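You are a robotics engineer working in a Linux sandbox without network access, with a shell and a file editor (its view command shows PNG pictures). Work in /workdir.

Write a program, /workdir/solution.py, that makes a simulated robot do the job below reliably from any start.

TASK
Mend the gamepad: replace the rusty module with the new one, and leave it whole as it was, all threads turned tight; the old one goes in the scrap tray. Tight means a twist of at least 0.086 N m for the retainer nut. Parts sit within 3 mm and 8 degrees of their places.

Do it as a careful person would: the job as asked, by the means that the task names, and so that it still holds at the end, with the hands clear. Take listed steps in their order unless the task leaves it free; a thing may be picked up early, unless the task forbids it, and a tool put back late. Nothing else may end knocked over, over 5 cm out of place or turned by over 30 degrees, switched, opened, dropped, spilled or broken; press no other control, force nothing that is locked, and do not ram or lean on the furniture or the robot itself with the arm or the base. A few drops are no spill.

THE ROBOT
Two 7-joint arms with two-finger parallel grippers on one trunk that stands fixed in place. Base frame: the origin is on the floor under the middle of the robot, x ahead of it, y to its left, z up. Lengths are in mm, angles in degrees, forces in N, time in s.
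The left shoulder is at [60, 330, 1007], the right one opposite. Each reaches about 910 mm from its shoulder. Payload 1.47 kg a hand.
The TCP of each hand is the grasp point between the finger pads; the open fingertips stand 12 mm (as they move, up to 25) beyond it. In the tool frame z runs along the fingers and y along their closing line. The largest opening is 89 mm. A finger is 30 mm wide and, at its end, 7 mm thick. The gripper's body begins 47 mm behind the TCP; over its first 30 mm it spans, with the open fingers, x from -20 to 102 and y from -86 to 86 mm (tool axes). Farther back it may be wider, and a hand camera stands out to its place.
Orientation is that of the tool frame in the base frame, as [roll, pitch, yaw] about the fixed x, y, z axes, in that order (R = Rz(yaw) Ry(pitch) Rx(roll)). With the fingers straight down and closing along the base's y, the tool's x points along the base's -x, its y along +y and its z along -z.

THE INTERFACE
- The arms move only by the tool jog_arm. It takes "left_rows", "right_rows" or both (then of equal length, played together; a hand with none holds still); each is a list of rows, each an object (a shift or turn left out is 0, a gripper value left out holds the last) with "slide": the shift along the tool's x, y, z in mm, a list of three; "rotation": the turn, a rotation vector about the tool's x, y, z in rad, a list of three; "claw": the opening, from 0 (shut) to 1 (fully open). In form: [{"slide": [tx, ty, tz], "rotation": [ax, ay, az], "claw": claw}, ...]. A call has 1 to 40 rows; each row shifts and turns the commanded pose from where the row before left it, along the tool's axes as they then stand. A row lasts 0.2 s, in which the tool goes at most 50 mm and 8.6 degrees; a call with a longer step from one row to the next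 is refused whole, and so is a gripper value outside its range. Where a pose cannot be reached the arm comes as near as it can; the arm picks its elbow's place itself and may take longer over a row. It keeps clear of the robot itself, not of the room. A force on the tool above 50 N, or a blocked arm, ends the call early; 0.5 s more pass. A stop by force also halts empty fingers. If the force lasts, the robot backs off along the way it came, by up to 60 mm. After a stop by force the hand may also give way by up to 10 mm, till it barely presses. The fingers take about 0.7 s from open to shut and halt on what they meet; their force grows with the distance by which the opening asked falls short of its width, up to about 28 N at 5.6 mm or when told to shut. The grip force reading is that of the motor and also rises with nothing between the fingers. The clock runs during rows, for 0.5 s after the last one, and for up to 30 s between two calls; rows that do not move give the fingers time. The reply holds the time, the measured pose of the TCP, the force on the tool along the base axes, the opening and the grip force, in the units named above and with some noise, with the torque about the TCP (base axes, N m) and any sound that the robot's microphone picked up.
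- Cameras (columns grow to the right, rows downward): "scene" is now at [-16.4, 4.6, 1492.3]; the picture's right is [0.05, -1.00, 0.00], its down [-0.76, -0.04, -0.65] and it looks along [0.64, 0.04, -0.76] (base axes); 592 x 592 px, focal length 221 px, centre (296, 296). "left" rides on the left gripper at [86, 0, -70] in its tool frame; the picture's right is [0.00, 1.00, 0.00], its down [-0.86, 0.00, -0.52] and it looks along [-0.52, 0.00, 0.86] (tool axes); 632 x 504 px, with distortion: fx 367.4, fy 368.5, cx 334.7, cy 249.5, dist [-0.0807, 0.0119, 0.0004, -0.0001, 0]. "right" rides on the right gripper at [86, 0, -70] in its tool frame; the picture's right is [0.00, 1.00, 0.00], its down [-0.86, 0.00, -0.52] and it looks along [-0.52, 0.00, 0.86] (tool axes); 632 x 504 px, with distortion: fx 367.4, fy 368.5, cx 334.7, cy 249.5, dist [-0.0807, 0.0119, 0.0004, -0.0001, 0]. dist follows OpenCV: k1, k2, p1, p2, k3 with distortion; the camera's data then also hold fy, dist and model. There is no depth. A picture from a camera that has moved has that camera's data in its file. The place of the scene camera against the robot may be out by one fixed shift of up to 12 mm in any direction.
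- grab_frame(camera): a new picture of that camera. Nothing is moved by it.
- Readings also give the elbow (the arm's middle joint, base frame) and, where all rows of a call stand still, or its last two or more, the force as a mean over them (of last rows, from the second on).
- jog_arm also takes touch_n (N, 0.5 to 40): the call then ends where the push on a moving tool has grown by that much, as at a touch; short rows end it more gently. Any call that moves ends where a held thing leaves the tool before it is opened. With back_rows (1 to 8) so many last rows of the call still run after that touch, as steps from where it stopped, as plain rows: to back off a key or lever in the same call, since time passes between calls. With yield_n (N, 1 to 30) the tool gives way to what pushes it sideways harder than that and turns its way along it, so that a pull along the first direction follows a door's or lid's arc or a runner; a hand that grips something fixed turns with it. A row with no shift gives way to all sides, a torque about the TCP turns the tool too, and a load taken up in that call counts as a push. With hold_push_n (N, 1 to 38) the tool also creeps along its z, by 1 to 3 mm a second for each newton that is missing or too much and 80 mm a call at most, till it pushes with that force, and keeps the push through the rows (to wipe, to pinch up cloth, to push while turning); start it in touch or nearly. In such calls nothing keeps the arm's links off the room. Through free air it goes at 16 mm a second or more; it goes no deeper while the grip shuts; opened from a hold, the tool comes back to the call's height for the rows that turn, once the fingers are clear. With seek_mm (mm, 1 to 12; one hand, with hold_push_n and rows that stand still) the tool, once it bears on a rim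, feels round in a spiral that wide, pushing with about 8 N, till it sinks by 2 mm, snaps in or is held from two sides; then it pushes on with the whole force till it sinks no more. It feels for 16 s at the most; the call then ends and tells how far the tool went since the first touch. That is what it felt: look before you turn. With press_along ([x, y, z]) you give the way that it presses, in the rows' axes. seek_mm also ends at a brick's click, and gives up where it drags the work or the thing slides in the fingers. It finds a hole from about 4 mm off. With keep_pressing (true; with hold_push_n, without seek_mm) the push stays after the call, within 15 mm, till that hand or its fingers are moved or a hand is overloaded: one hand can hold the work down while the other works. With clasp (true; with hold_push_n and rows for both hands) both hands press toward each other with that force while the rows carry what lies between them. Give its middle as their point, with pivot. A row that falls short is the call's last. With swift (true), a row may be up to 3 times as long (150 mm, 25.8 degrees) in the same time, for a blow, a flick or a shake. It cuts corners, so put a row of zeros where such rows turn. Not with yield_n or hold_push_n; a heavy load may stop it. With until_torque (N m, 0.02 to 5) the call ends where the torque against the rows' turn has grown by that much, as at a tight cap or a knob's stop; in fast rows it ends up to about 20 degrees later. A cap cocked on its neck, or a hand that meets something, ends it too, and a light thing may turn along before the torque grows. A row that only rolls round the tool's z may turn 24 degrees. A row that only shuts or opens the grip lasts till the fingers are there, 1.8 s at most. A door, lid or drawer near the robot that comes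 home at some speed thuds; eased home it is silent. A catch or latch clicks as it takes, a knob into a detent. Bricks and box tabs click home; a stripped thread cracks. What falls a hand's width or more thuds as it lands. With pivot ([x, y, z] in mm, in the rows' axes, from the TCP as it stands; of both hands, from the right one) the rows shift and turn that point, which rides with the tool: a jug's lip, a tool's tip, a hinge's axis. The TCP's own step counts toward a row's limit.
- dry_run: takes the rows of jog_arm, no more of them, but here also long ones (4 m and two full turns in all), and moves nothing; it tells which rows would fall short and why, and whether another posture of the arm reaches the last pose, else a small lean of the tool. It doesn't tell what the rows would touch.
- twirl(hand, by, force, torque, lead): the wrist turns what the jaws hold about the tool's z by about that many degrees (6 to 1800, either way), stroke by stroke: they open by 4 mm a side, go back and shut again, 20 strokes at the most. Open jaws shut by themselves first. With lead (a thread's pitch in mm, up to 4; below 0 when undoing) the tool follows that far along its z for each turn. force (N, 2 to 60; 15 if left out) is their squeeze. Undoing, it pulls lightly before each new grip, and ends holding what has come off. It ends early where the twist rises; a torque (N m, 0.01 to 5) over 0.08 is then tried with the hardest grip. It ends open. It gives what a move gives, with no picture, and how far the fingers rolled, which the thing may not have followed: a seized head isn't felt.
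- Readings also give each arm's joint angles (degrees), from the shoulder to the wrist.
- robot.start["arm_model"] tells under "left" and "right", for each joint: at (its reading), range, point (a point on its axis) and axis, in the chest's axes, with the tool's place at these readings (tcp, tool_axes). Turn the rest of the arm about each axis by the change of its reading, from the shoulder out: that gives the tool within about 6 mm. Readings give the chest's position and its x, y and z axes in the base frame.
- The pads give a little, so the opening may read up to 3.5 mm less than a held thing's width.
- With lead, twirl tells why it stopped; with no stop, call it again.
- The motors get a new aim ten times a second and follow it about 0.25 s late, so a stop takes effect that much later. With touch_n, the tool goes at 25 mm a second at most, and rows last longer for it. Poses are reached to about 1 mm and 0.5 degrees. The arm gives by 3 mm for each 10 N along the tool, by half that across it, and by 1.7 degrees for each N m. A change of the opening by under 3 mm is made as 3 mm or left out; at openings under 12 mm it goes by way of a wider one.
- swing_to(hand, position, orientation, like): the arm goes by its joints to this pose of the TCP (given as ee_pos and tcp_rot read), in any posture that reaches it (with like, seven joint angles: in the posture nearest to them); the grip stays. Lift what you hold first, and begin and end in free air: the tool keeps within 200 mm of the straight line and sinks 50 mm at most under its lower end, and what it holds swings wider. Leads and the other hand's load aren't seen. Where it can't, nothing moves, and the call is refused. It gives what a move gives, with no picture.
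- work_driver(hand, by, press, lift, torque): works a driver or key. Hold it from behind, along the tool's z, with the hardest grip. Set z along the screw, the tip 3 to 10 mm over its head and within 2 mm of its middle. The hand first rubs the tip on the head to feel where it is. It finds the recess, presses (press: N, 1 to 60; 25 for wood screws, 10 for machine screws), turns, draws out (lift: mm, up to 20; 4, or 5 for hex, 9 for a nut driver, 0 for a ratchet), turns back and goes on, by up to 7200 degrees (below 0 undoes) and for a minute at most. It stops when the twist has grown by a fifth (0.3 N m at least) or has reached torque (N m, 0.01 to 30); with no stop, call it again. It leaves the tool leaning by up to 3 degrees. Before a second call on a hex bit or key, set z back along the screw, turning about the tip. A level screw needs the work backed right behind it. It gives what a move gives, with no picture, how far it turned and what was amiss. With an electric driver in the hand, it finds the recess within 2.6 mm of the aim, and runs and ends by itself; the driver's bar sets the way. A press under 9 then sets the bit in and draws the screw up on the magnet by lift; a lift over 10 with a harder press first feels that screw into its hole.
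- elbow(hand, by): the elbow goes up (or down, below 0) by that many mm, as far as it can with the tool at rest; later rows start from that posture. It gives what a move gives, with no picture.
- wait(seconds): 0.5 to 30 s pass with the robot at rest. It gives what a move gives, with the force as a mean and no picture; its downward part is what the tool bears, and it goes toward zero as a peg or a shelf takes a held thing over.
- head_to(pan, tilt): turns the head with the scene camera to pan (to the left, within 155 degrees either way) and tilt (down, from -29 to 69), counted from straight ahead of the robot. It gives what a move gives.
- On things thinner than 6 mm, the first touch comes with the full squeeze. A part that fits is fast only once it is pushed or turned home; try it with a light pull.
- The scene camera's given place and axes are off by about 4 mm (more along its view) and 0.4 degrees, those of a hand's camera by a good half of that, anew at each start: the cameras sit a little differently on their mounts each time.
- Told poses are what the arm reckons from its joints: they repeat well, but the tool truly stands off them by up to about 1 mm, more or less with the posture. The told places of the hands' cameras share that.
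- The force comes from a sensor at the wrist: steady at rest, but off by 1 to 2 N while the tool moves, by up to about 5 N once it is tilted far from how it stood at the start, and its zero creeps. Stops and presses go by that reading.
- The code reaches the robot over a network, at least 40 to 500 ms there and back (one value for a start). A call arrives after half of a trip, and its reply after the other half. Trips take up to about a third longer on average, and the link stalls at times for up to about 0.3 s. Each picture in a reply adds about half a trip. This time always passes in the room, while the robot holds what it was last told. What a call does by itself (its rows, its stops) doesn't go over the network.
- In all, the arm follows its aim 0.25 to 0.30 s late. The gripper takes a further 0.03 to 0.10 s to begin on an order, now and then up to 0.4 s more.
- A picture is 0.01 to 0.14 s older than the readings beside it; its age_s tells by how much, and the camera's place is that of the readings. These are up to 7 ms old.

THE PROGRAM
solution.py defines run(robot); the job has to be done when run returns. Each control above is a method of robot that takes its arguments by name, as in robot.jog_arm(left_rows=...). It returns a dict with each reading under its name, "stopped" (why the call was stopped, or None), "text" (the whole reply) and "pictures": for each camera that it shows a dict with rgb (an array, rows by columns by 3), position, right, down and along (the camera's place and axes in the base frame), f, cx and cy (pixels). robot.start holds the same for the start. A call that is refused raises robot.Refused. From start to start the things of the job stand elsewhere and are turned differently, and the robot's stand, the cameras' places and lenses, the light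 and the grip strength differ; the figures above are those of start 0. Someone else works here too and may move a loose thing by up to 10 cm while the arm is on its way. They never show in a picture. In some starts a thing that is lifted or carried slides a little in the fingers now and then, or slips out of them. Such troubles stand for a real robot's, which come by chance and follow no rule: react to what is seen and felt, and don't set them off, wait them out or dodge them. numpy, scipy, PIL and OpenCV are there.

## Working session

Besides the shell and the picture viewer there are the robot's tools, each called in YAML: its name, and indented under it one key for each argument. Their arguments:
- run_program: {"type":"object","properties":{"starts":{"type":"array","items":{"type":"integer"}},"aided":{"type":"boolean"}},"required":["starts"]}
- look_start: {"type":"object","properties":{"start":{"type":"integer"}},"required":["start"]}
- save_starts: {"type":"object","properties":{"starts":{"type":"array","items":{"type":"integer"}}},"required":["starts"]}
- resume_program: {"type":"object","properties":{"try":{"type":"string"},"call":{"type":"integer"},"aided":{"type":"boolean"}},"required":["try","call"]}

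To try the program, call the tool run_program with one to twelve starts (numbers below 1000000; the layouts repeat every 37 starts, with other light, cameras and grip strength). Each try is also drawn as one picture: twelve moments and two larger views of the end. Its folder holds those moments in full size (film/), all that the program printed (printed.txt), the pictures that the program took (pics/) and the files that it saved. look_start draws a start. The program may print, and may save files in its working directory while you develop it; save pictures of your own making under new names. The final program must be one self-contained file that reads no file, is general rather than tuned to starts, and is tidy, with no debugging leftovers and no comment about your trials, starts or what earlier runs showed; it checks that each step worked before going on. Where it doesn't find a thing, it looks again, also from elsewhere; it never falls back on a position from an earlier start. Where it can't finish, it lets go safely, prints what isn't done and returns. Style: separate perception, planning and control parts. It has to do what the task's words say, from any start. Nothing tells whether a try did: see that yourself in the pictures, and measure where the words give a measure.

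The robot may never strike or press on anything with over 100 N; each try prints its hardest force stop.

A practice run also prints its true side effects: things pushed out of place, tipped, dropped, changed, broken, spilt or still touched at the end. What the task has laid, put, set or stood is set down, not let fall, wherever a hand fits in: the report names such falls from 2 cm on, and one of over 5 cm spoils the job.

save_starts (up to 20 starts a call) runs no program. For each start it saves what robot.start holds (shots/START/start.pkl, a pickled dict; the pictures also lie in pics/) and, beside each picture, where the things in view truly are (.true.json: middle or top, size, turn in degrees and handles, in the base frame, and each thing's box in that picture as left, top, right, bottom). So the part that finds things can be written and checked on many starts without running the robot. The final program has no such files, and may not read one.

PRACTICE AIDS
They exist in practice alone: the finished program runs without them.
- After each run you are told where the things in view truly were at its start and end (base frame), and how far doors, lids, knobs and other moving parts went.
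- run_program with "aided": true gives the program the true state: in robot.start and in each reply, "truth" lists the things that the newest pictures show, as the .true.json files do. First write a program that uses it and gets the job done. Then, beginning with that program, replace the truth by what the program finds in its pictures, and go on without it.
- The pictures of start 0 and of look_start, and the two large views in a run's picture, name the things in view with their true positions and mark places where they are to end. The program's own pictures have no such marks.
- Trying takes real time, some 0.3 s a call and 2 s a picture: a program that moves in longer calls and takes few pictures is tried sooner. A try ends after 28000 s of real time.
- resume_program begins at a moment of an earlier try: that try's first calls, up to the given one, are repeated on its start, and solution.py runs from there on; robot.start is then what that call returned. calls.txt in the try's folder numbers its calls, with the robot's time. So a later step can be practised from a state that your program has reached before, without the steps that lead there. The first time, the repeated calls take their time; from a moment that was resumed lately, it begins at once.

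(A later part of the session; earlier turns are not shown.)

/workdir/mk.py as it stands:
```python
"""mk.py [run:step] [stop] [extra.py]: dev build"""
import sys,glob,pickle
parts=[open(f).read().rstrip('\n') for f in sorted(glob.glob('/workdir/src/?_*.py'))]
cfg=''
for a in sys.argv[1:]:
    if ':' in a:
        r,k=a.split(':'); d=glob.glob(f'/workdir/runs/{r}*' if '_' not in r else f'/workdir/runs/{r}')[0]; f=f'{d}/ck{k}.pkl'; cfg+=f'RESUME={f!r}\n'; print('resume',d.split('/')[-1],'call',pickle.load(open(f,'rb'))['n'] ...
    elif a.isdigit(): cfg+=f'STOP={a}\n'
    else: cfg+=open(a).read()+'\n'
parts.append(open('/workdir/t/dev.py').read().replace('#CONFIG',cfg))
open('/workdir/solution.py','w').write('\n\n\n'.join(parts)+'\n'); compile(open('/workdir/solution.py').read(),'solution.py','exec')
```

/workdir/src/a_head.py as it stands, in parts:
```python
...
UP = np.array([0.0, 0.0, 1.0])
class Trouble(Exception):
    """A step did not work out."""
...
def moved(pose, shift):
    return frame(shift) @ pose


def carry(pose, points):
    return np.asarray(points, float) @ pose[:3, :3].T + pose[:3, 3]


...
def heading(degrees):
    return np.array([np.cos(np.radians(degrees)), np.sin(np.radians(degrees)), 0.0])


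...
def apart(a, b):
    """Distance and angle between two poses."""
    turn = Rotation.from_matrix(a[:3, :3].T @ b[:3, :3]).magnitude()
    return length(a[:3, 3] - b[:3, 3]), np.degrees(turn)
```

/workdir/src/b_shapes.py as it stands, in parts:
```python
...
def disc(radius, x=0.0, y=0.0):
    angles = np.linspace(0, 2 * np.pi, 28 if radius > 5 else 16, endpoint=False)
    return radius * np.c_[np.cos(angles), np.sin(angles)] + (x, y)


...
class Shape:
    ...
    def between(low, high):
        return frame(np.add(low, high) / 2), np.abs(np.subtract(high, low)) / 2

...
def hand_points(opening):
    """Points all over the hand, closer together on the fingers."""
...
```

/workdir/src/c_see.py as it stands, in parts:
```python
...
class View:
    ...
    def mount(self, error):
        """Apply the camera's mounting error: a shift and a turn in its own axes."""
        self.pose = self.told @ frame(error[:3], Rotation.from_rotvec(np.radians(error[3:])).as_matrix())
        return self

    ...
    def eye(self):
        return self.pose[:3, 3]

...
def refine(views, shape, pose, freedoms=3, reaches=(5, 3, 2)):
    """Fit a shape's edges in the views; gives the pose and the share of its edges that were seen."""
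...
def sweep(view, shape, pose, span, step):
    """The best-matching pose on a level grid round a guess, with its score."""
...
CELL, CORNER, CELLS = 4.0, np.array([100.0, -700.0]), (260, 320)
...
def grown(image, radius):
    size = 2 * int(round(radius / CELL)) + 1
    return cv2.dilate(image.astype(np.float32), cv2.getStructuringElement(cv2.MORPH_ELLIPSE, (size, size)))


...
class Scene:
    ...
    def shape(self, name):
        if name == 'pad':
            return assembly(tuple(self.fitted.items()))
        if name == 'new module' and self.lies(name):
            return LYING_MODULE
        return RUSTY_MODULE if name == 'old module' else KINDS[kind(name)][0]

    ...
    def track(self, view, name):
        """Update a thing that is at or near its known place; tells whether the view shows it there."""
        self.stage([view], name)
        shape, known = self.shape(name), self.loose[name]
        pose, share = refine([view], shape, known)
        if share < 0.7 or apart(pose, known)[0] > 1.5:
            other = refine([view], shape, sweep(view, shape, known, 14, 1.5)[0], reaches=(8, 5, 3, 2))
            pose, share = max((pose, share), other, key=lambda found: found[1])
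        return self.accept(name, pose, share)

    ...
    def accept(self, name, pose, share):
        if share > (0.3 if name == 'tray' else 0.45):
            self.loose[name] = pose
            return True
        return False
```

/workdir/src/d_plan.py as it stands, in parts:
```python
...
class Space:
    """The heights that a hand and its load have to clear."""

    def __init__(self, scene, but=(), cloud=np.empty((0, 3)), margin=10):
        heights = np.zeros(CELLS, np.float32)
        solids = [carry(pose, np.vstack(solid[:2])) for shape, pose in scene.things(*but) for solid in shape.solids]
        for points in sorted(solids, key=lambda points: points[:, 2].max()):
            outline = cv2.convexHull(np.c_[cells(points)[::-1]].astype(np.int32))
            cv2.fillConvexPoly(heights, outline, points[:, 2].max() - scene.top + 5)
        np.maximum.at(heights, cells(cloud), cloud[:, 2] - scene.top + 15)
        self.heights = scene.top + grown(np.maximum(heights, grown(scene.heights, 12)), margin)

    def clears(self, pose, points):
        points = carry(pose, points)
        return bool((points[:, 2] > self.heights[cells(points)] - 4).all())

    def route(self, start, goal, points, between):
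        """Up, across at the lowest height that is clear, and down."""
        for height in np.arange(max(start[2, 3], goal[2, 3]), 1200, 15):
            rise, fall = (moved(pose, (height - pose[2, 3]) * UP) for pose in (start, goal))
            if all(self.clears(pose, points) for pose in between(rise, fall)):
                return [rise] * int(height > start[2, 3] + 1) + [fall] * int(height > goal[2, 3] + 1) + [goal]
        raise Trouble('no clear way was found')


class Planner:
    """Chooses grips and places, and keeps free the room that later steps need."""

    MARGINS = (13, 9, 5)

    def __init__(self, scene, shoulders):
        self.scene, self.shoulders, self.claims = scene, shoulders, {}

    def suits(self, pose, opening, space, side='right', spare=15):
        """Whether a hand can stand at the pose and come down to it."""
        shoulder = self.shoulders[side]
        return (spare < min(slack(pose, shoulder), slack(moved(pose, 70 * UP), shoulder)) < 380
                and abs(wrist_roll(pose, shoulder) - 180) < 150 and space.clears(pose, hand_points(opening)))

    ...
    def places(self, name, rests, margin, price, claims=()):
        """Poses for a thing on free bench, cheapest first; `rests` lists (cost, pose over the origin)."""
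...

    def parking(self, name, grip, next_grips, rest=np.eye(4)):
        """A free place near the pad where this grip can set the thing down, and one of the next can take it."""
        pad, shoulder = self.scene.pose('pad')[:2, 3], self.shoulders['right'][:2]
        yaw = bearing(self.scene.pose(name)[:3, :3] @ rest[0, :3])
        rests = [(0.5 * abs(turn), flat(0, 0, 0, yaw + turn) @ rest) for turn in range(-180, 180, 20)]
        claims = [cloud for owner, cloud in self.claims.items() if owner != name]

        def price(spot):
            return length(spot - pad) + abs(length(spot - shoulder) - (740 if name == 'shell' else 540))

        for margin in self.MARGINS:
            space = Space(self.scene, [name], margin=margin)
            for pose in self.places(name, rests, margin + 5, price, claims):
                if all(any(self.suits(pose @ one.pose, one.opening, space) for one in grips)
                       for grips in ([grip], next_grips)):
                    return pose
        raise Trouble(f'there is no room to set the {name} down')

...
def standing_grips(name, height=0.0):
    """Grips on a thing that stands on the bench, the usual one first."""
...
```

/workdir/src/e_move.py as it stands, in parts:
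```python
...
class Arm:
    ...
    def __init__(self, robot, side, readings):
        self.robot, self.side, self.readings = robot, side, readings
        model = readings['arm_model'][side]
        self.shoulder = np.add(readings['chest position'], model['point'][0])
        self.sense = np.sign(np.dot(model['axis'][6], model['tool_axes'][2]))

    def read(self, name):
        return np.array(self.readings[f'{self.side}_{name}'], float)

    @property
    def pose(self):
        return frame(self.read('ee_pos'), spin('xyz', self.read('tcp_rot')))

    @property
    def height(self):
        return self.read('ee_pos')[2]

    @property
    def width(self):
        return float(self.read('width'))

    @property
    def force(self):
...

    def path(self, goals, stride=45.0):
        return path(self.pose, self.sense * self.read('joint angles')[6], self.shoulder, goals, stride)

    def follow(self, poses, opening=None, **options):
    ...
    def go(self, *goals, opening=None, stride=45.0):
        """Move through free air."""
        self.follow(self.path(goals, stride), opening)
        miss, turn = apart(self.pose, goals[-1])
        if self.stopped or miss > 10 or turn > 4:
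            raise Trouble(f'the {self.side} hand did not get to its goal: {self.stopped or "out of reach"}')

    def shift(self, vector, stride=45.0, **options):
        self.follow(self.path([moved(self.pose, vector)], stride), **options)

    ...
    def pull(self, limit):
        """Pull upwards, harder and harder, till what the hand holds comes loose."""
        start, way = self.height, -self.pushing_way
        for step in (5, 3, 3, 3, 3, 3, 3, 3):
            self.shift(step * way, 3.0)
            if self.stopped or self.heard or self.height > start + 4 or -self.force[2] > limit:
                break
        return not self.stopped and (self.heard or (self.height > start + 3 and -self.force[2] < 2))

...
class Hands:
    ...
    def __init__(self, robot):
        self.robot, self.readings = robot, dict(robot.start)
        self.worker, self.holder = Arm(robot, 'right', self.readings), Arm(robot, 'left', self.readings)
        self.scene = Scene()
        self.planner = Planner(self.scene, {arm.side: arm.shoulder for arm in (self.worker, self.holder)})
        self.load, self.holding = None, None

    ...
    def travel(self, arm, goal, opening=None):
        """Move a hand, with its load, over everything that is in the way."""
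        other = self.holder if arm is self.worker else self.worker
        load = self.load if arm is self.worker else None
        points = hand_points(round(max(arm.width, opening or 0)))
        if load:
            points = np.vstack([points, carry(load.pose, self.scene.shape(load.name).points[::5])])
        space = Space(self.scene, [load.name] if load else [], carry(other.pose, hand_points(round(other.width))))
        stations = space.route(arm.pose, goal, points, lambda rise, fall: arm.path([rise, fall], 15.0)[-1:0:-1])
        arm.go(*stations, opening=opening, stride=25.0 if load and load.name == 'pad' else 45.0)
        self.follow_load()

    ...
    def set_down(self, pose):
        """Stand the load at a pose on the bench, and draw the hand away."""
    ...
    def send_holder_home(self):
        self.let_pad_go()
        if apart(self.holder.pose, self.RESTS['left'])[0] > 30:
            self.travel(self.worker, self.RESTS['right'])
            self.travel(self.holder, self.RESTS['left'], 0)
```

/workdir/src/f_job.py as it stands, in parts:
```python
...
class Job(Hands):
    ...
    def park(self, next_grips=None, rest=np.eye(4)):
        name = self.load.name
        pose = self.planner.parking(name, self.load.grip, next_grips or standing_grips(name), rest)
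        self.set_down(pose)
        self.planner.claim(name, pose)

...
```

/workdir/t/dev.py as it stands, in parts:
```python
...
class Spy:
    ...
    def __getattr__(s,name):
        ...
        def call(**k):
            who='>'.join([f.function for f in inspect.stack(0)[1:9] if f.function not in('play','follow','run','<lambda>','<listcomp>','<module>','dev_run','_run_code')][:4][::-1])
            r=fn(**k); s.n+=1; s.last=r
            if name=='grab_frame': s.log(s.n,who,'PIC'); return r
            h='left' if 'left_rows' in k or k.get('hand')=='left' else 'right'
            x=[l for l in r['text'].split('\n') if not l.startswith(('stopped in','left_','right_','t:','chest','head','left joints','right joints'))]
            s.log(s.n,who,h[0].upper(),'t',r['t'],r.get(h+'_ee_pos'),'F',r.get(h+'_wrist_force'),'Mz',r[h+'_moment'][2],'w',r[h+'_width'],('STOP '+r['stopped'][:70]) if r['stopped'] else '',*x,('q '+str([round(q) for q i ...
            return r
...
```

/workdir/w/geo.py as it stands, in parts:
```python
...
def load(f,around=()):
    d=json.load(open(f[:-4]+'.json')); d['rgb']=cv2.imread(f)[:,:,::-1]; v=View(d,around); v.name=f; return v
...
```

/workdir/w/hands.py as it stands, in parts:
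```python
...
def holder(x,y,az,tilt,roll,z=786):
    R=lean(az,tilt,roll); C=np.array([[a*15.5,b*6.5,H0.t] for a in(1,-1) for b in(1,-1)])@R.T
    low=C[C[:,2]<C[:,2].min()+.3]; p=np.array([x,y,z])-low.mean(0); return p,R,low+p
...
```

```bash
cd /workdir && python3 - <<'E'
p='src/d_plan.py'; s=open(p).read()
i=s.index("    def route(self"); j=s.index("class Planner")
s=s[:i]+'''    def route(self, start, goal, points, between):
        """Up, across as low as is clear, and down; `between` gives the poses on the way across."""
        for height in np.arange(min(start[2, 3], goal[2, 3]), 1200, 15):
            rise, fall = (moved(pose, max(0.0, height - pose[2, 3]) * UP) for pose in (start, goal))
            if all(self.clears(pose, points) for pose in between(rise, fall)):
                return [rise] * int(height > start[2, 3] + 1) + [fall] * int(height > goal[2, 3] + 1) + [goal]
        raise Trouble('no clear way was found')


'''+s[j:]
s=s.replace("def __init__(self, scene, but=(), cloud=np.empty((0, 3)), margin=10):\n        heights = np.zeros(CELLS, np.float32)","def __init__(self, scene, but=(), cloud=np.empty((0, 3)), margin=10, floor=0):\n        heights = np.zeros(CELLS, np.float32)")
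s=s.replace("self.heights = scene.top + grown(np.maximum(heights, grown(scene.heights, 12)), margin)","self.heights = scene.top + np.maximum(floor, grown(np.maximum(heights, grown(scene.heights, 12)), margin))")
s=s.replace("points[:, 2].max() - scene.top + 5)","points[:, 2].max() - scene.top + 5 + margin / 2)")
open(p,'w').write(s)
p='src/e_move.py'; s=open(p).read()
s=s.replace('''    def path(self, goals, stride=45.0):
        return path(self.pose, self.sense * self.read('joint angles')[6], self.shoulder, goals, stride)
''','''    def path(self, goals, stride=45.0, start=None):
        joint = self.sense * self.read('joint angles')[6]
        return path(self.pose if start is None else start, joint, self.shoulder, goals, stride)
''')
s=s.replace('''        space = Space(self.scene, [load.name] if load else [], carry(other.pose, hand_points(round(other.width))))
        stations = space.route(arm.pose, goal, points, lambda rise, fall: arm.path([rise, fall], 15.0)[-1:0:-1])
''','''        space = Space(self.scene, [load.name] if load else [], carry(other.pose, hand_points(round(other.width))),
                      margin=16, floor=14 if load else 54)
        stations = space.route(arm.pose, goal, points, lambda rise, fall: arm.path([fall], 15.0, rise))
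''')
open(p,'w').write(s)
p='t/dev.py'; s=open(p).read()
s=s.replace("'_run_code')","'_run_code','_run_module_as_main')"); open(p,'w').write(s)
E
python3 mk.py 024:1
```

```text
resume 024_start0 call 11
```

resume_program:
  try: "024_start0"
  call: 11

```text
start 0: the program ran to its end; ended at 134 s after 61 calls; force stops 1, the hardest at 85 N; side effects: gp shell is still touched; gp thumb1 is still touched; picture: runs/025_start0/film.png
truly, at the start (base frame, mm): gamepad body middle [634.0, -49.0, 766.0], turned -58.0 degrees; module middle [783.0, -92.0, 750.0], turned -171.0 degrees; top shell middle [634.0, -49.0, 770.0], turned -58.0 degrees; direction cross middle [629.0, 13.0, 791.0], turned -58.0 degrees; thumb cap middle [626.0, -19.0, 795.0], turned -58.0 degrees; thumb cap middle [658.0, -70.0, 795.0], turned -58.0 degrees; scrap tray top [503.0, 95.0, 744.0], turned -124.0 degrees; scrap tray middle [503.0, 95.0, 751.0], turned -124.0 degrees; leaflet middle [727.0, 197.0, 873.0], turned -45.0 degrees
truly, at the end (base frame, mm): gamepad body middle [628.0, -65.0, 766.0], turned -94.0 degrees; retainer bar middle [637.0, -66.0, 770.0], turned -94.0 degrees; module middle [484.0, -28.0, 760.0], turned 49.0 degrees; top shell middle [628.0, -65.0, 770.0], turned -94.0 degrees; direction cross middle [660.0, -12.0, 791.0], turned -94.0 degrees; thumb cap middle [554.0, -76.0, 891.0], turned -93.0 degrees; thumb cap middle [635.0, -96.0, 795.0], turned -94.0 degrees; rusty module middle [639.0, -36.0, 774.0], turned -94.0 degrees; scrap tray top [503.0, 95.0, 744.0], turned -124.0 degrees; scrap tray middle [503.0, 95.0, 751.0], turned -124.0 degrees; leaflet middle [727.0, 197.0, 873.0], turned -45.0 degrees; leaflet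 middle [1037.0, -108.0, 873.0], turned 135.0 degrees
FAILED step 4 take off the left cap Trouble('the right hand did not get to its goal: stopped in row 12 (right hand): the force on the tool passed its limit at 85 N (the readings are from after the stop); the commanded pose is now the measured one')
```

```bash
cd /workdir && cut -c1-230 runs/025_start0/log.txt | grep -v '^  File\|^    [a-z]* *[=(.]\|~~' | head -70
```

```text
===== 1 put the pad to hand call 11
12 pick>reach_for>travel>go R t 23.6 [652.9, -39.9, 835.4] F [0.3, 0.6, 0.2] Mz 0.04 w 72.2  q [-4, 59, 40, 64, -7, 71, -99]
13 pick>reach_for>locate>look PIC
    see pad [633.6 -47.3 740. ] -58.4 share 0.55 [-2.8  0.8  0. ]
14 move_pad>pick>take>lower R t 27.1 [650.8, -39.8, 786.9] F [0.2, 0.2, 0.6] Mz 0.02 w 72.2  
15 move_pad>pick>take>settle R t 28.3 [649.8, -39.8, 785.6] F [0.1, 0.2, 0.3] Mz 0.02 w 72.2  
16 move_pad>pick>take>grip R t 30.0 [650.0, -39.9, 785.8] F [-0.1, -0.2, 0.2] Mz 0.02 w 58.1  
17 place_pad>move_pad>pick>shift R t 31.4 [649.5, -39.8, 797.5] F [-0.1, 0.1, -2.9] Mz 0.0 w 58.1  
18 move_pad>set_down>travel>go R t 33.3 [645.7, -67.7, 810.4] F [-0.2, 0.2, -2.9] Mz 0.0 w 58.1  q [-12, 44, 36, 96, 2, 36, -73]
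19 place_pad>move_pad>set_down>lower R t 35.9 [646.1, -67.1, 786.1] F [0.1, 0.0, -2.0] Mz -0.01 w 58.1 STOP stopped in row 6 (right hand): the force on the tool changed by as muc 
20 move_pad>set_down>let_load_go>grip R t 37.1 [646.2, -67.1, 786.2] F [0.2, 0.1, 0.3] Mz 0.02 w 72.2  
21 place_pad>move_pad>set_down>go R t 38.5 [646.4, -67.3, 836.0] F [0.0, 0.1, 0.2] Mz 0.0 w 72.2  
===== 2 gauge the bench call 21
22 gauge>travel>go R t 42.6 [577.6, -59.9, 804.9] F [0.1, 0.2, 0.4] Mz 0.0 w 0.0  q [21, 33, 7, 100, -5, 48, 35]
23 gauge>lower R t 46.4 [578.6, -59.4, 764.8] F [0.0, -0.1, 0.6] Mz 0.0 w 0.0 STOP stopped in row 11 (right hand): the force on the tool changed by as mu 
24 gauge>travel>go R t 51.4 [638.0, -63.9, 879.2] F [-0.3, -0.1, 0.4] Mz 0.0 w 88.8  q [3, 41, 31, 79, -22, 66, -98]
25 gauge>look PIC
26 gauge>travel>go R t 54.0 [639.0, -64.6, 971.1] F [0.0, -0.1, 0.2] Mz 0.0 w 88.8  q [10, 36, 22, 68, -13, 78, -48]
27 gauge>look PIC
28 gauge>travel>go R t 56.6 [637.9, -64.4, 880.2] F [0.0, 0.0, 0.3] Mz 0.0 w 88.8  q [16, 38, 12, 79, -8, 64, 4]
29 gauge>look PIC
30 gauge>travel>go R t 59.3 [638.6, -64.0, 880.1] F [0.3, 0.4, 0.2] Mz 0.0 w 88.8  q [23, 37, 2, 79, -1, 64, 56]
31 gauge>look PIC
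32 gauge>travel>go R t 62.0 [637.3, -64.6, 969.5] F [0.3, 0.1, 0.1] Mz 0.01 w 88.8  q [30, 34, -8, 70, 4, 76, 108]
33 gauge>look PIC
===== 3 stand the new module up call 33
34 pick>reach_for>travel>go R t 66.5 [795.6, -88.8, 820.2] F [0.3, -0.3, 0.7] Mz 0.04 w 31.8  q [17, 52, 1, 78, -20, 16, 25]
35 pick>reach_for>locate>look PIC
    see new module [803.1 -88.1 749.9] -171.1 share 0.76 [-1.4 -0.2  0. ]
36 stand_module>pick>take>lower R t 69.8 [794.0, -90.2, 771.5] F [0.2, 0.0, 0.3] Mz 0.02 w 31.8  
37 stand_module>pick>take>grip R t 71.0 [794.1, -90.1, 771.7] F [0.3, -0.3, 0.2] Mz 0.04 w 20.0  
38 stand_module>pick>shift R t 72.3 [794.0, -89.8, 784.0] F [0.1, 0.0, 0.0] Mz 0.0 w 20.0  
39 park>set_down>travel>go R t 75.8 [553.7, -76.8, 796.8] F [0.0, 0.0, 0.0] Mz 0.02 w 20.0  q [66, 30, -44, 132, -41, -11, 66]
40 stand_module>park>set_down>lower R t 78.4 [554.0, -76.5, 771.4] F [0.1, -0.1, 0.4] Mz 0.03 w 20.0 STOP stopped in row 6 (right hand): the force on the tool changed by as muc 
41 park>set_down>let_load_go>grip R t 79.5 [554.0, -76.5, 771.4] F [0.0, 0.1, 0.2] Mz 0.0 w 31.8  
42 stand_module>park>set_down>go R t 80.9 [553.8, -76.4, 821.7] F [0.0, 0.0, 0.1] Mz 0.01 w 31.8  
43 pick>reach_for>travel>go R t 82.4 [535.5, -79.9, 818.5] F [0.2, -0.1, 0.4] Mz 0.04 w 31.8  q [98, 59, -70, 145, -16, -39, 73]
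44 pick>reach_for>locate>look PIC
    see new module [563.6 -74.5 749.9] -171.2 share 0.81 [0.5 0.5 0. ]
45 stand_module>pick>take>lower R t 85.8 [536.1, -77.7, 769.3] F [0.2, 0.2, 0.4] Mz 0.01 w 31.8  
46 stand_module>pick>take>settle R t 87.0 [535.1, -79.0, 768.3] F [0.1, 0.0, 0.2] Mz 0.03 w 31.8  
47 stand_module>pick>take>grip R t 88.2 [535.1, -78.9, 768.3] F [0.0, 0.1, 0.4] Mz 0.02 w 20.0  
48 stand_module>pick>shift R t 89.5 [535.8, -79.8, 780.2] F [0.0, -0.2, 0.0] Mz 0.05 w 20.0  
49 park>set_down>travel>go R t 93.8 [495.7, -13.2, 793.8] F [-0.1, 0.2, 0.1] Mz 0.02 w 20.0  q [41, 57, -5, 60, -2, 98, -11]
50 stand_module>park>set_down>lower R t 96.2 [496.3, -14.5, 769.8] F [0.2, 0.2, 0.4] Mz 0.0 w 20.0 STOP stopped in row 5 (right hand): the force on the tool changed by as muc 
51 park>set_down>let_load_go>grip R t 97.3 [496.2, -14.5, 769.7] F [0.1, 0.1, -0.2] Mz -0.01 w 31.8  
52 stand_module>park>set_down>go R t 98.7 [496.7, -14.6, 819.5] F [-0.4, 0.4, 0.3] Mz 0.04 w 31.8  
53 stand_module>locate>look PIC
    see new module [484.1 -28.7 739.9] -131.6 share 0.8 [-0.1 -0.3  0. ]
===== 4 take off the left cap call 53
54 pull_off>bring_holder>travel>go R t 102.2 [520.6, -459.9, 979.8] F [0.2, 0.0, 0.2] Mz -0.01 w 31.8  q [11, 2, -27, 113, 1, 66, -37]
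55 pull_off>bring_holder>travel>go L t 106.4 [605.1, -62.4, 822.6] F [-0.1, -0.2, -0.1] Mz 0.05 w 0.0  q [47, 36, -7, 104, -108, 30, 46]
56 pull_off>reach_for>travel>go R t 110.0 [641.3, -35.4, 867.6] F [-0.2, 0.2, 0.2] Mz 0.0 w 28.9  q [32, 42, -8, 74, 5, 64, -21]
57 pull_off>reach_for>locate>look PIC
    see pad [628.2 -64.7 739.9] -94.6 share 0.86 [-0.   0.2  0. ]
58 take_off>pull_off>bear_down>go L t 111.5 [604.6, -63.1, 811.6] F [-0.6, -0.1, -0.2] Mz 0.04 w 0.0  
59 take_off>pull_off>bear_down>lower L t 114.0 [605.4, -62.9, 804.2] F [-0.9, -0.2, 0.6] Mz 0.08 w 0.0 STOP stopped in row 9 (left hand): the force on the tool changed by as much 
60 take_off>pull_off>bear_down>press L t 115.9 [604.6, -62.6, 801.5] F [0.3, -1.1, 32.1] Mz -0.07 w 0.0  
61 pull_off>reach_for>travel>go R t 117.9 [639.8, -35.5, 867.5] F [0.0, 0.1, 0.4] Mz 0.0 w 28.9  q [32, 41, -8, 75, 5, 64, -21]
62 pull_off>reach_for>locate>look PIC
    see pad [628.2 -64.8 739.9] -94.6 share 0.85 [-0.1 -0.2  0. ]
63 take_off>pull_off>take>lower R t 121.2 [639.2, -35.4, 817.6] F [0.1, 0.1, 0.6] Mz 0.0 w 28.9  
64 take_off>pull_off>take>grip R t 122.4 [639.7, -35.3, 817.7] F [-0.4, 0.0, 1.5] Mz 0.0 w 18.9  
65 take_off>pull_off>pull>shift R t 123.7 [639.7, -35.3, 817.8] F [-2.3, 0.4, -8.1] Mz 0.0 w 18.9  
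66 take_off>pull_off>pull>shift R t 124.9 [639.7, -35.3, 817.9] F [-3.0, -0.6, -12.4] Mz 0.02 w 18.9  
67 take_off>pull_off>pull>shift R t 126.0 [639.8, -35.2, 817.9] F [-3.6, -0.4, -14.5] Mz 0.01 w 18.9  
68 take_off>pull_off>pull>shift R t 127.3 [644.4, -33.8, 831.3] F [0.4, 0.0, -0.2] Mz 0.0 w 18.9  heard: pop 
69 take_off>pull_off>lift_off R t 130.0 [639.3, -34.7, 867.0] F [0.3, -0.1, 0.0] Mz 0.0 w 18.9  
70 park>set_down>travel>go R t 133.2 [554.0, -76.3, 910.6] F [1.5, -0.5, 2.3] Mz -0.02 w 19.2 STOP stopped in row 12 (right hand): the force on the tool passed its limit stops so far: 1, the hardest at 85 N q [32, 18, -5, 103, 3, 
Traceback (most recent call last):
```

View /workdir/runs/025_start0/film.png

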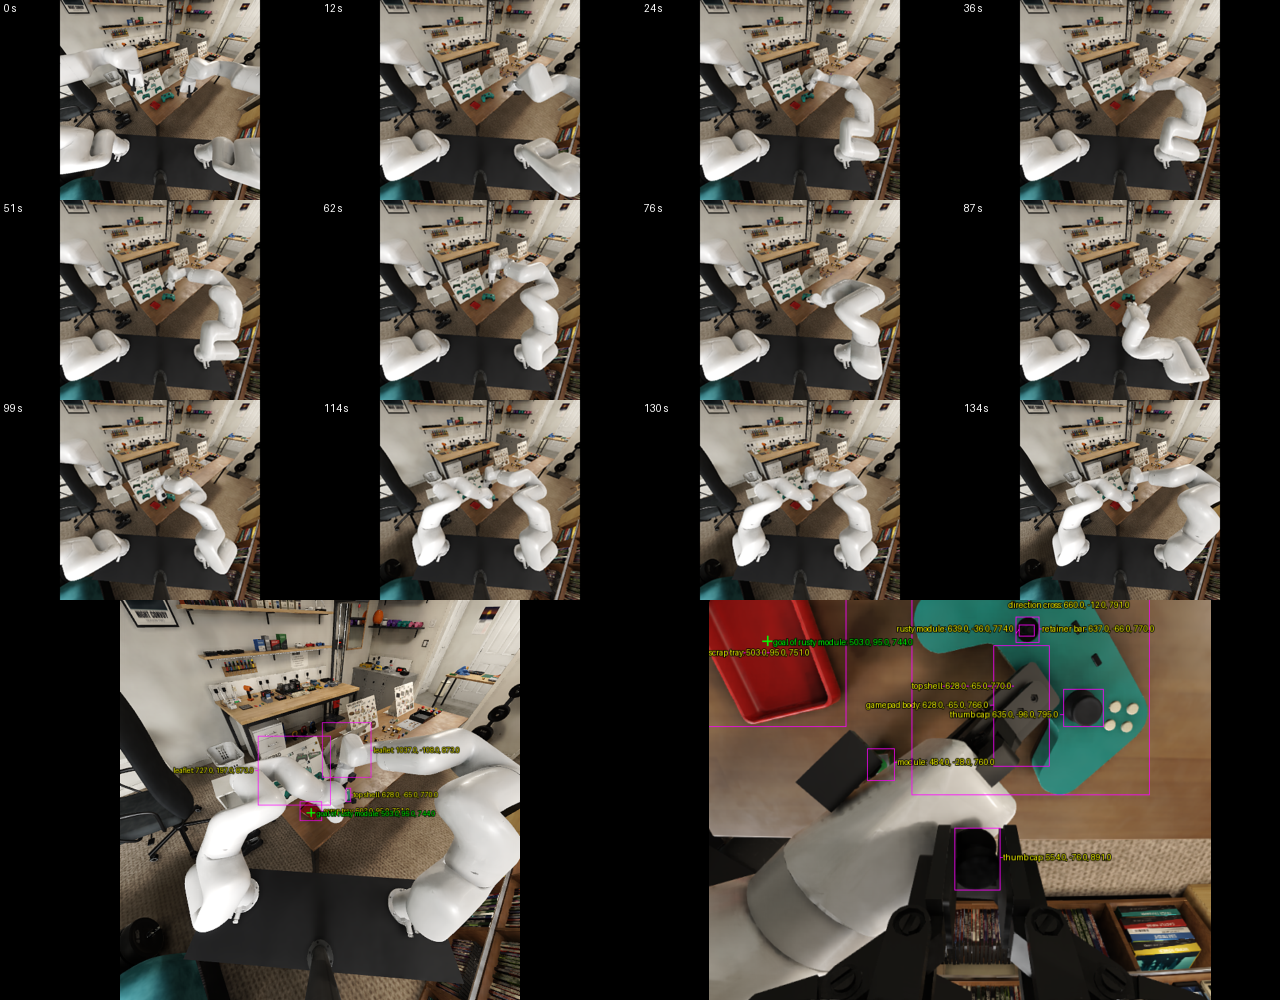

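```bash
cd /workdir && python3 - <<'E'
p='src/b_shapes.py'; s=open(p).read()
s+='''

def arm_points(pose, opening, *joints):
    """Points over a hand at a pose, and over its links from the wrist through the given joints."""
    ball = np.vstack([np.c_[disc(1) * np.sqrt(1 - z * z), np.full(16, z)] for z in (-0.95, -0.6, 0, 0.6, 0.95)])
    joints = [carry(pose, -247 * UP), *joints]
    links = [(np.linspace(a, b, 12)[:, None] + 55 * ball).reshape(-1, 3) for a, b in zip(joints, joints[1:])]
    return np.vstack([carry(pose, hand_points(round(opening))), *links])
'''
open(p,'w').write(s)
p='src/d_plan.py'; s=open(p).read()
s=s.replace('''    def clears(self, pose, points):
        points = carry(pose, points)
''','''    def clears(self, points):
''')
s=s.replace('''    def route(self, start, goal, points, between):
        """Up, across as low as is clear, and down; `between` gives the poses on the way across."""''','''    def route(self, start, goal, swept):
        """Up, across as low as is clear, and down; `swept` gives clouds of points for a way across."""''')
s=s.replace("all(self.clears(pose, points) for pose in between(rise, fall))","all(map(self.clears, swept(rise, fall)))")
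s=s.replace("space.clears(pose, hand_points(opening)))","space.clears(arm_points(pose, opening, shoulder)))")
s=s.replace("def parking(self, name, grip, next_grips, rest=np.eye(4)):","def parking(self, name, grip, next_grips, rest=np.eye(4), cloud=np.empty((0, 3))):")
s=s.replace("""            space = Space(self.scene, [name], margin=margin)
            for pose in self.places(name, rests, margin + 5, price, claims):""","""            space = Space(self.scene, [name], np.vstack([cloud + 22 * heading(turn) for turn in (0, 120, 240)]), margin)
            for pose in self.places(name, rests, margin + 5, price, claims):""")
s=s.replace("claims = [cloud for owner, cloud in self.claims.items() if owner != name]","claims = [points for owner, points in self.claims.items() if owner != name] + [cloud * (1, 1, 0)]")
open(p,'w').write(s)
p='src/e_move.py'; s=open(p).read()
i=s.index("        points = hand_points(round(max(arm.width"); j=s.index("        arm.go(*stations")
s=s[:i]+'''        cargo = carry(load.pose, self.scene.shape(load.name).points[::5]) if load else np.empty((0, 3))

        def swept(rise, fall):
            for pose in arm.path([fall], 15.0, rise):
                yield np.vstack([arm_points(pose, max(arm.width, opening or 0), arm.shoulder), carry(pose, cargo)])

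        space = Space(self.scene, [load.name] if load else [], other.points, margin=18, floor=14 if load else 54)
        stations = space.route(arm.pose, goal, swept)
'''+s[j:]
s=s.replace('''    @property
    def stopped(self):''','''    @property
    def points(self):
        return arm_points(self.pose, self.width, self.read('elbow'), self.shoulder)

    @property
    def stopped(self):''')
s=s.replace('''        start, way = self.height, -self.pushing_way
        for step in (5, 3, 3, 3, 3, 3, 3, 3):
            self.shift(step * way, 3.0)
''','''        start = self.height
        for step in (6, 4, 3, 3, 3, 3, 3, 3):
            self.shift(step * UP + self.force * (0.3, 0.3, 0), 4.0)
''')
open(p,'w').write(s)
p='src/f_job.py'; s=open(p).read()
s=s.replace('''        pose = self.planner.parking(name, self.load.grip, next_grips or standing_grips(name), rest)
        self.set_down(pose)
''','''        find = partial(self.planner.parking, name, self.load.grip, next_grips or standing_grips(name), rest)
        try:
            pose = find(self.holder.points)
        except Trouble:
            self.send_holder_home()
            pose = find()
        self.set_down(pose)
''')
open(p,'w').write(s)
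p='src/c_see.py'; s=open(p).read()
s=s.replace('''        pose, share = refine([view], shape, known)
        if share < 0.7 or apart(pose, known)[0] > 1.5:
            other = refine([view], shape, sweep(view, shape, known, 14, 1.5)[0], reaches=(8, 5, 3, 2))
            pose, share = max((pose, share), other, key=lambda found: found[1])
        return self.accept(name, pose, share)''','''        freedoms = 3 if self.mount.any() else 4
        pose, share = refine([view], shape, known, freedoms)
        if share < 0.7 or apart(pose, known)[0] > 1.5:
            other = refine([view], shape, sweep(view, shape, known, 14, 1.5)[0], freedoms, (8, 5, 3, 2))
            pose, share = max((pose, share), other, key=lambda found: found[1])
        return self.accept(name, moved(pose, (known - pose)[2, 3] * UP), share)''')
open(p,'w').write(s)
E
python3 mk.py 025:4
```

```text
resume 025_start0 call 53
```

resume_program:
  try: "025_start0"
  call: 53

```text
start 0: the program ran to its end; ended at 421 s after 158 calls; force stops 0; side effects: none; picture: runs/026_start0/film.png
truly, at the start (base frame, mm): gamepad body middle [634.0, -49.0, 766.0], turned -58.0 degrees; module middle [783.0, -92.0, 750.0], turned -171.0 degrees; top shell middle [634.0, -49.0, 770.0], turned -58.0 degrees; direction cross middle [629.0, 13.0, 791.0], turned -58.0 degrees; thumb cap middle [626.0, -19.0, 795.0], turned -58.0 degrees; thumb cap middle [658.0, -70.0, 795.0], turned -58.0 degrees; scrap tray top [503.0, 95.0, 744.0], turned -124.0 degrees; scrap tray middle [503.0, 95.0, 751.0], turned -124.0 degrees; leaflet middle [727.0, 197.0, 873.0], turned -45.0 degrees
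truly, at the end (base frame, mm): gamepad body middle [625.0, -63.0, 766.0], turned -94.0 degrees; retainer bar middle [413.0, 32.0, 742.0], turned -54.0 degrees; module middle [484.0, -28.0, 760.0], turned 49.0 degrees; retainer nut middle [556.0, -89.0, 745.0], turned -89.0 degrees; top shell middle [760.0, -172.0, 756.0], turned -114.0 degrees; rusty module middle [506.0, 92.0, 764.0], turned 146.0 degrees; scrap tray top [503.0, 95.0, 744.0], turned -124.0 degrees; scrap tray middle [503.0, 95.0, 751.0], turned -124.0 degrees; leaflet middle [727.0, 197.0, 873.0], turned -45.0 degrees
done to step 12
```

```bash
cd /workdir && cut -c1-175 runs/026_start0/log.txt | sed 's/STOP stopped in row.*/TOUCH/; s/take_off>//; s/pull_off>//' | grep -v 'PIC$' | head -130
```

```text
===== 4 take off the left cap call 53
54 bring_holder>travel>go R t 102.6 [520.7, -460.2, 980.6] F [0.1, 0.3, 0.0] Mz 0.0 w 31.8  q [11, 2, -27, 113, 1, 66, -36]
55 bring_holder>travel>go L t 106.8 [604.3, -63.2, 822.5] F [-0.7, -0.2, -0.3] Mz 0.05 w 0.0  q [47, 36, -7, 104, -108, 30, 46]
56 reach_for>travel>go R t 110.4 [639.7, -35.8, 866.6] F [-0.1, 0.2, -0.3] Mz -0.01 w 28.9  q [32, 41, -8, 75, 6, 64, -22]
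    see pad [628.2 -64.9 739.9] -94.6 share 0.87 [-0.1 -0.   0. ]
58 bear_down>go L t 112.0 [603.9, -63.2, 811.2] F [-0.1, -0.1, -0.3] Mz 0.02 w 0.0  
59 bear_down>settle L t 113.2 [605.2, -62.9, 812.4] F [-0.3, -0.3, -0.4] Mz 0.05 w 0.0  
60 bear_down>lower L t 115.7 [604.9, -63.0, 804.4] F [-0.6, -0.1, 0.6] Mz 0.03 w 0.0 TOUCH
61 bear_down>press L t 117.7 [603.9, -62.5, 801.7] F [0.8, -1.4, 31.7] Mz 0.01 w 0.0  
62 reach_for>travel>go R t 118.8 [639.6, -35.8, 867.9] F [0.0, 0.1, 0.1] Mz -0.01 w 28.9  q [32, 41, -8, 75, 6, 64, -22]
    see pad [628.3 -64.8 739.9] -94.6 share 0.85 [0.1 0.  0. ]
64 take>lower R t 122.2 [639.4, -35.5, 818.1] F [0.2, 0.1, 0.2] Mz 0.0 w 28.9  
65 take>grip R t 123.3 [639.2, -35.8, 817.5] F [0.6, -0.6, 0.3] Mz 0.0 w 18.9  
66 pull>shift R t 124.7 [639.3, -35.8, 817.6] F [4.2, 1.7, -9.4] Mz -0.01 w 18.9  
67 pull>shift R t 126.0 [639.3, -35.8, 817.6] F [5.1, 2.8, -14.5] Mz 0.0 w 18.9  
68 pull>shift R t 128.0 [642.2, -34.3, 829.3] F [0.3, 0.1, -0.1] Mz 0.01 w 18.9  heard: pop 
69 lift_off R t 131.6 [639.7, -36.2, 867.8] F [0.2, 0.1, 0.0] Mz 0.0 w 18.9  
70 park>set_down>travel>go R t 134.5 [638.9, -195.8, 796.1] F [0.2, 0.3, 0.3] Mz 0.01 w 18.9  q [21, 36, -10, 97, 8, 48, -37]
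71 park>set_down>lower R t 137.2 [641.0, -196.3, 771.3] F [-1.0, -0.3, 1.7] Mz 0.01 w 18.9 TOUCH
72 park>set_down>let_load_go>grip R t 138.3 [640.4, -196.2, 770.8] F [0.0, 0.2, 0.1] Mz 0.0 w 30.3  
73 park>set_down>go R t 139.6 [640.1, -196.0, 821.4] F [-0.1, 0.0, 0.1] Mz -0.01 w 30.3  
===== 5 take off the right cap call 73
74 reach_for>travel>go R t 143.2 [635.1, -95.5, 868.1] F [0.0, 0.2, 0.1] Mz 0.01 w 30.3  q [43, 38, -28, 85, 19, 62, 68]
    see pad [628.7 -64.8 739.9] -94.5 share 0.95 [ 0.4 -0.   0. ]
76 take>lower R t 146.6 [635.0, -96.1, 818.1] F [0.0, 0.1, 0.4] Mz 0.0 w 30.3  
77 take>grip R t 147.9 [635.2, -95.9, 817.6] F [1.4, 1.0, 0.2] Mz 0.01 w 18.9  
78 pull>shift R t 149.2 [635.2, -95.9, 817.6] F [4.6, 2.1, -9.1] Mz 0.01 w 18.9  
79 pull>shift R t 150.6 [635.2, -95.8, 817.7] F [5.8, 1.6, -14.4] Mz 0.0 w 18.9  
80 pull>shift R t 151.8 [635.3, -95.8, 817.7] F [3.4, 1.3, -17.5] Mz -0.02 w 18.9  
81 pull>shift R t 152.9 [639.9, -94.3, 834.8] F [0.0, 0.4, 0.4] Mz 0.0 w 18.9  heard: pop, pop 
82 lift_off R t 155.4 [635.0, -95.5, 867.2] F [0.2, -0.1, -0.1] Mz 0.0 w 18.9  heard: snap 
83 park>set_down>travel>go R t 157.6 [688.6, -160.9, 795.2] F [-0.2, 0.4, 0.0] Mz 0.0 w 18.9  q [32, 49, -24, 77, 22, 58, 60]
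84 park>set_down>lower R t 160.2 [688.1, -159.4, 771.3] F [0.7, 0.3, 1.1] Mz 0.0 w 18.9 TOUCH
85 park>set_down>let_load_go>grip R t 161.4 [688.1, -159.9, 771.4] F [0.0, 0.2, 0.2] Mz -0.01 w 30.3  
86 park>set_down>go R t 162.8 [687.6, -159.9, 820.8] F [0.0, 0.0, 0.0] Mz 0.0 w 30.3  
===== 6 take off the cross call 86
87 reach_for>travel>go R t 166.6 [661.1, -12.1, 863.2] F [0.1, -0.2, -0.2] Mz 0.0 w 30.3  q [30, 50, -4, 60, 4, 70, -14]
    see pad [628.  -64.5 739.9] -94.5 share 0.66 [-0.7  0.4  0. ]
89 take>lower R t 170.0 [659.7, -11.3, 814.2] F [-0.2, -0.1, 0.3] Mz 0.01 w 30.3  
90 take>grip R t 171.1 [660.2, -11.6, 813.8] F [-0.2, -0.3, 0.1] Mz 0.02 w 21.8  
91 pull>shift R t 172.4 [661.0, -11.3, 821.2] F [-0.7, 0.6, 0.1] Mz -0.01 w 21.8  heard: pop 
92 lift_off R t 175.4 [659.3, -11.6, 862.7] F [-0.1, -0.1, 0.4] Mz -0.01 w 21.8  
93 park>set_down>travel>go R t 178.2 [663.3, -256.3, 791.3] F [-0.1, 0.2, 0.3] Mz 0.0 w 21.8  q [14, 39, -8, 92, 7, 49, -38]
94 park>set_down>lower R t 180.8 [665.4, -255.2, 767.1] F [0.3, 0.0, 1.4] Mz -0.01 w 21.8 TOUCH
95 park>set_down>let_load_go>grip R t 182.0 [664.9, -255.1, 766.7] F [-0.2, 0.0, 0.3] Mz 0.0 w 31.8  
96 park>set_down>go R t 183.3 [664.7, -256.2, 817.3] F [-0.1, -0.1, 0.2] Mz -0.01 w 31.8  
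===== 7 take off the shell call 96
97 bring_holder>let_pad_go>shift L t 185.4 [604.1, -62.7, 802.6] F [-3.1, 0.8, 18.9] Mz 0.13 w 0.0  
98 bring_holder>let_pad_go>shift L t 186.8 [601.3, -59.9, 805.8] F [-0.6, -0.7, -0.3] Mz 0.1 w 0.0  
99 bring_holder>travel>go R t 189.1 [519.9, -460.8, 980.1] F [0.0, 0.3, 0.0] Mz 0.01 w 31.8  q [3, 1, -19, 114, 1, 65, -37]
100 bring_holder>travel>go L t 193.1 [630.7, -26.9, 831.7] F [-1.4, -0.6, 0.8] Mz 0.2 w 0.0  q [-41, 101, 78, 108, -175, 27, 76]
101 reach_for>travel>go R t 197.3 [644.6, -68.0, 836.2] F [0.2, -0.1, 0.3] Mz 0.01 w 72.2  q [13, 35, 6, 95, 32, 44, -90]
    see pad [628.1 -64.4 739.9] -94.5 share 0.87 [0.2 0.1 0. ]
103 bear_down>go L t 198.8 [629.8, -27.1, 819.8] F [-1.5, -0.2, 0.9] Mz 0.16 w 0.0  
104 bear_down>lower L t 201.2 [630.5, -26.3, 811.9] F [-0.6, -0.2, 1.3] Mz 0.14 w 0.0 TOUCH
105 bear_down>press L t 203.2 [628.8, -25.0, 811.1] F [13.7, -13.2, 29.3] Mz 0.32 w 0.0  
106 reach_for>travel>go R t 205.1 [645.8, -68.2, 836.0] F [0.2, 0.1, 0.2] Mz 0.01 w 72.2  q [13, 36, 6, 94, 32, 44, -90]
    see pad [627.6 -63.9 739.9] -94.4 share 0.84 [-0.5  0.5  0. ]
108 take>lower R t 208.4 [645.4, -67.6, 785.8] F [0.0, 0.3, 0.2] Mz 0.01 w 72.2  
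109 take>grip R t 210.1 [644.8, -67.8, 785.9] F [-2.3, -1.4, 0.8] Mz 0.03 w 58.1  
110 pull>shift R t 211.4 [643.1, -67.7, 786.0] F [-1.5, 0.7, -13.0] Mz -0.09 w 58.1  
111 pull>shift R t 212.8 [645.4, -66.2, 795.3] F [2.4, 1.7, -5.5] Mz 0.02 w 58.1  heard: pop 
112 let_pad_go>shift L t 214.7 [626.7, -25.7, 811.4] F [-3.6, 1.7, 13.1] Mz 0.15 w 0.0  
113 let_pad_go>shift L t 216.1 [627.7, -25.4, 819.6] F [-1.2, 0.1, 0.8] Mz 0.11 w 0.0  
114 shift L t 217.7 [546.2, 49.4, 820.0] F [-1.3, -0.3, 0.5] Mz 0.16 w 0.0  
115 lift_off R t 220.6 [644.3, -67.9, 835.8] F [0.2, 0.0, -0.2] Mz 0.02 w 58.1  
116 park>set_down>travel>go R t 223.4 [776.2, -181.8, 798.0] F [0.4, 0.2, -0.2] Mz 0.03 w 58.1  q [7, 55, 0, 68, 33, 47, -80]
117 park>set_down>lower R t 226.2 [776.0, -181.7, 771.9] F [0.3, 0.1, 1.0] Mz 0.04 w 58.1 TOUCH
118 park>set_down>let_load_go>grip R t 227.3 [775.4, -181.7, 772.2] F [0.2, 0.2, 0.2] Mz 0.02 w 72.2  
119 park>set_down>go R t 228.7 [775.2, -181.2, 822.1] F [0.0, 0.3, 0.4] Mz -0.01 w 72.2  
===== 8 unscrew the nut call 119
120 unscrew>send_holder_home>travel>go R t 232.5 [519.9, -458.6, 979.6] F [0.1, 0.0, 0.2] Mz 0.0 w 72.2  q [7, 1, -23, 114, 0, 65, -36]
121 unscrew>send_holder_home>travel>go L t 236.2 [389.9, 420.1, 1111.0] F [-0.2, -0.2, -0.2] Mz -0.02 w 0.0  q [-108, 57, 133, 114, -40, 108, -57]
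122 unscrew>reach_for>travel>go R t 241.1 [639.3, -66.8, 848.9] F [0.1, 0.0, 0.0] Mz 0.0 w 23.7  q [39, 41, -20, 81, 14, 61, 127]
    see pad [625.2 -63.3 739.9] -94.9 share 0.86 [-2.5  0.6  0. ]
124 unscrew>take>lower R t 244.6 [632.9, -64.4, 799.6] F [0.1, 0.1, 0.4] Mz 0.0 w 23.7  
125 unscrew>take>settle R t 245.7 [634.9, -64.0, 799.6] F [0.3, 0.3, 0.1] Mz 0.01 w 23.7  
126 unscrew>take>grip R t 246.9 [634.7, -63.8, 799.6] F [-0.4, 0.3, 0.3] Mz 0.0 w 16.3  
127 unscrew>shift R t 248.0 [634.7, -63.9, 799.6] F [-2.4, 0.0, 7.1] Mz -0.02 w 16.3  
128 unscrew>roll R t 251.2 [634.8, -64.4, 799.8] F [0.1, -0.5, 6.0] Mz -0.02 w 15.9  
129 unscrew>shift R t 252.3 [635.0, -64.4, 799.8] F [-1.2, -1.9, 0.7] Mz -0.01 w 15.9  
130 unscrew>shift R t 253.4 [634.9, -63.5, 802.5] F [-0.1, 0.2, -2.6] Mz -0.01 w 15.9  
131 unscrew>shift R t 254.6 [634.8, -63.9, 799.7] F [-0.4, -0.4, 0.1] Mz -0.01 w 15.9  
132 unscrew>grip R t 255.7 [634.8, -63.9, 799.8] F [0.1, 0.1, 0.2] Mz 0.0 w 24.1  
133 unscrew>roll R t 258.8 [634.8, -64.3, 799.0] F [0.1, 0.5, 0.2] Mz 0.0 w 24.1  
134 unscrew>grip R t 260.0 [634.3, -63.8, 799.2] F [-0.9, -0.1, 0.4] Mz -0.01 w 15.9  
135 unscrew>roll R t 263.1 [634.6, -63.7, 799.6] F [-0.5, 0.3, 0.0] Mz -0.01 w 15.9  
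136 unscrew>shift R t 264.4 [634.6, -64.3, 802.3] F [-0.1, 0.2, -2.5] Mz 0.0 w 15.9  
137 unscrew>shift R t 265.5 [634.6, -64.1, 799.6] F [0.0, 0.0, 0.4] Mz 0.0 w 15.5  
138 unscrew>grip R t 266.6 [634.6, -64.1, 799.6] F [-0.1, 0.5, 0.2] Mz 0.0 w 24.1  
139 unscrew>roll R t 269.9 [634.3, -63.7, 799.4] F [-0.2, 0.3, 0.2] Mz 0.0 w 24.1  
140 unscrew>grip R t 271.1 [634.4, -63.7, 799.4] F [0.1, 0.4, 0.3] Mz 0.0 w 15.5  
141 unscrew>roll R t 274.2 [634.1, -63.6, 799.9] F [-0.9, -0.4, 2.5] Mz 0.01 w 15.5  
142 unscrew>shift R t 275.4 [634.1, -63.7, 801.6] F [-0.1, 0.2, -2.6] Mz 0.0 w 15.5  
143 unscrew>shift R t 276.5 [634.3, -63.7, 799.9] F [-1.7, -0.5, 1.4] Mz 0.0 w 15.5  
144 unscrew>grip R t 277.6 [634.5, -63.8, 798.8] F [0.2, 0.3, 0.5] Mz 0.0 w 24.1  
145 unscrew>roll R t 280.9 [634.8, -64.0, 799.3] F [0.3, 0.0, 0.1] Mz -0.01 w 24.1  
146 unscrew>grip R t 282.0 [634.4, -63.8, 799.0] F [-0.1, 0.4, 0.4] Mz 0.0 w 15.5  
147 unscrew>roll R t 285.1 [634.9, -63.7, 799.6] F [-1.6, -0.2, 0.2] Mz -0.01 w 15.5  
148 unscrew>shift R t 286.3 [634.6, -63.7, 802.4] F [0.0, 0.2, -2.6] Mz 0.0 w 15.5  
149 unscrew>shift R t 287.4 [634.5, -63.8, 799.5] F [-0.1, -0.3, -0.5] Mz -0.01 w 15.5  
150 unscrew>grip R t 288.6 [634.5, -63.8, 799.6] F [-0.1, 0.2, 0.3] Mz 0.0 w 24.1  
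151 unscrew>roll R t 291.9 [634.7, -63.9, 799.0] F [-0.2, 0.1, 0.2] Mz 0.0 w 24.1  
152 unscrew>grip R t 293.2 [634.9, -63.9, 799.1] F [0.0, 0.2, 0.3] Mz 0.0 w 15.5  
153 unscrew>roll R t 296.3 [634.6, -63.6, 799.6] F [-0.5, -0.2, -0.2] Mz 0.01 w 15.5  
154 unscrew>shift R t 297.5 [634.5, -63.6, 802.5] F [0.2, 0.3, -2.5] Mz 0.0 w 15.5  
155 unscrew>shift R t 298.6 [634.9, -63.8, 799.3] F [0.0, 0.1, -0.8] Mz 0.0 w 15.5  
156 unscrew>grip R t 299.8 [635.0, -63.8, 799.4] F [-0.1, 0.3, 0.3] Mz 0.0 w 24.1  
157 unscrew>roll R t 303.0 [634.5, -64.3, 799.2] F [-0.2, -0.2, 0.3] Mz 0.0 w 24.1  
158 unscrew>grip R t 304.4 [634.8, -64.0, 799.3] F [0.2, 0.0, 0.1] Mz 0.0 w 15.5  
159 unscrew>roll R t 307.6 [634.2, -63.6, 799.6] F [-0.1, -0.1, 0.0] Mz 0.0 w 15.5  
160 unscrew>shift R t 308.7 [634.8, -63.9, 802.0] F [-0.1, 0.2, -2.3] Mz 0.0 w 15.5  
161 unscrew>shift R t 309.8 [634.9, -63.9, 799.7] F [-0.6, -0.6, 0.9] Mz -0.01 w 15.5  
162 unscrew>grip R t 311.0 [634.9, -63.8, 799.6] F [0.0, 0.2, 0.1] Mz 0.0 w 24.1  
163 unscrew>roll R t 314.3 [634.3, -63.6, 799.3] F [-0.2, 0.2, 0.3] Mz 0.0 w 24.1  
164 unscrew>grip R t 315.4 [634.4, -63.7, 799.4] F [0.1, 0.0, 0.4] Mz 0.0 w 15.5  
165 unscrew>roll R t 318.6 [634.3, -63.5, 799.8] F [-1.2, -0.5, 2.1] Mz 0.01 w 15.5  
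166 unscrew>shift R t 319.8 [634.8, -63.8, 802.4] F [-0.1, 0.3, -1.9] Mz 0.0 w 15.5  
167 unscrew>shift R t 320.9 [635.2, -63.8, 799.9] F [-0.6, -0.3, 1.3] Mz -0.01 w 15.5  
168 unscrew>grip R t 322.0 [634.4, -63.4, 799.5] F [-0.1, 0.2, 0.4] Mz -0.01 w 24.1  
169 unscrew>roll R t 325.3 [634.3, -63.7, 799.3] F [0.0, 0.5, 0.3] Mz 0.0 w 24.1  
170 unscrew>grip R t 326.4 [634.6, -64.0, 799.1] F [0.0, 0.2, 0.4] Mz -0.01 w 15.5  
171 unscrew>roll R t 329.6 [634.4, -63.7, 800.0] F [0.2, 0.2, 0.0] Mz 0.0 w 15.5  
172 unscrew>shift R t 330.7 [634.0, -63.9, 803.4] F [0.0, 0.0, -0.4] Mz -0.01 w 15.5  
173 unscrew>lift_off R t 333.9 [634.6, -63.9, 853.2] F [-0.1, 0.1, 0.3] Mz 0.0 w 15.5  
174 park>set_down>travel>go R t 336.1 [556.6, -88.4, 792.4] F [-0.3, 0.1, 0.3] Mz 0.0 w 15.5  q [-5, 34, 34, 108, -26, 46, -116]
175 unscrew>park>set_down>lower R t 338.6 [556.1, -88.3, 765.6] F [0.2, 0.4, 0.7] Mz 0.0 w 15.5 TOUCH
176 park>set_down>let_load_go>grip R t 339.8 [556.0, -88.3, 765.6] F [-0.1, 0.3, 0.4] Mz 0.0 w 24.1  
177 unscrew>park>set_down>go R t 341.2 [556.8, -87.9, 815.7] F [0.0, 0.1, 0.1] Mz -0.01 w 24.1  
===== 9 lift off the bar call 177
```

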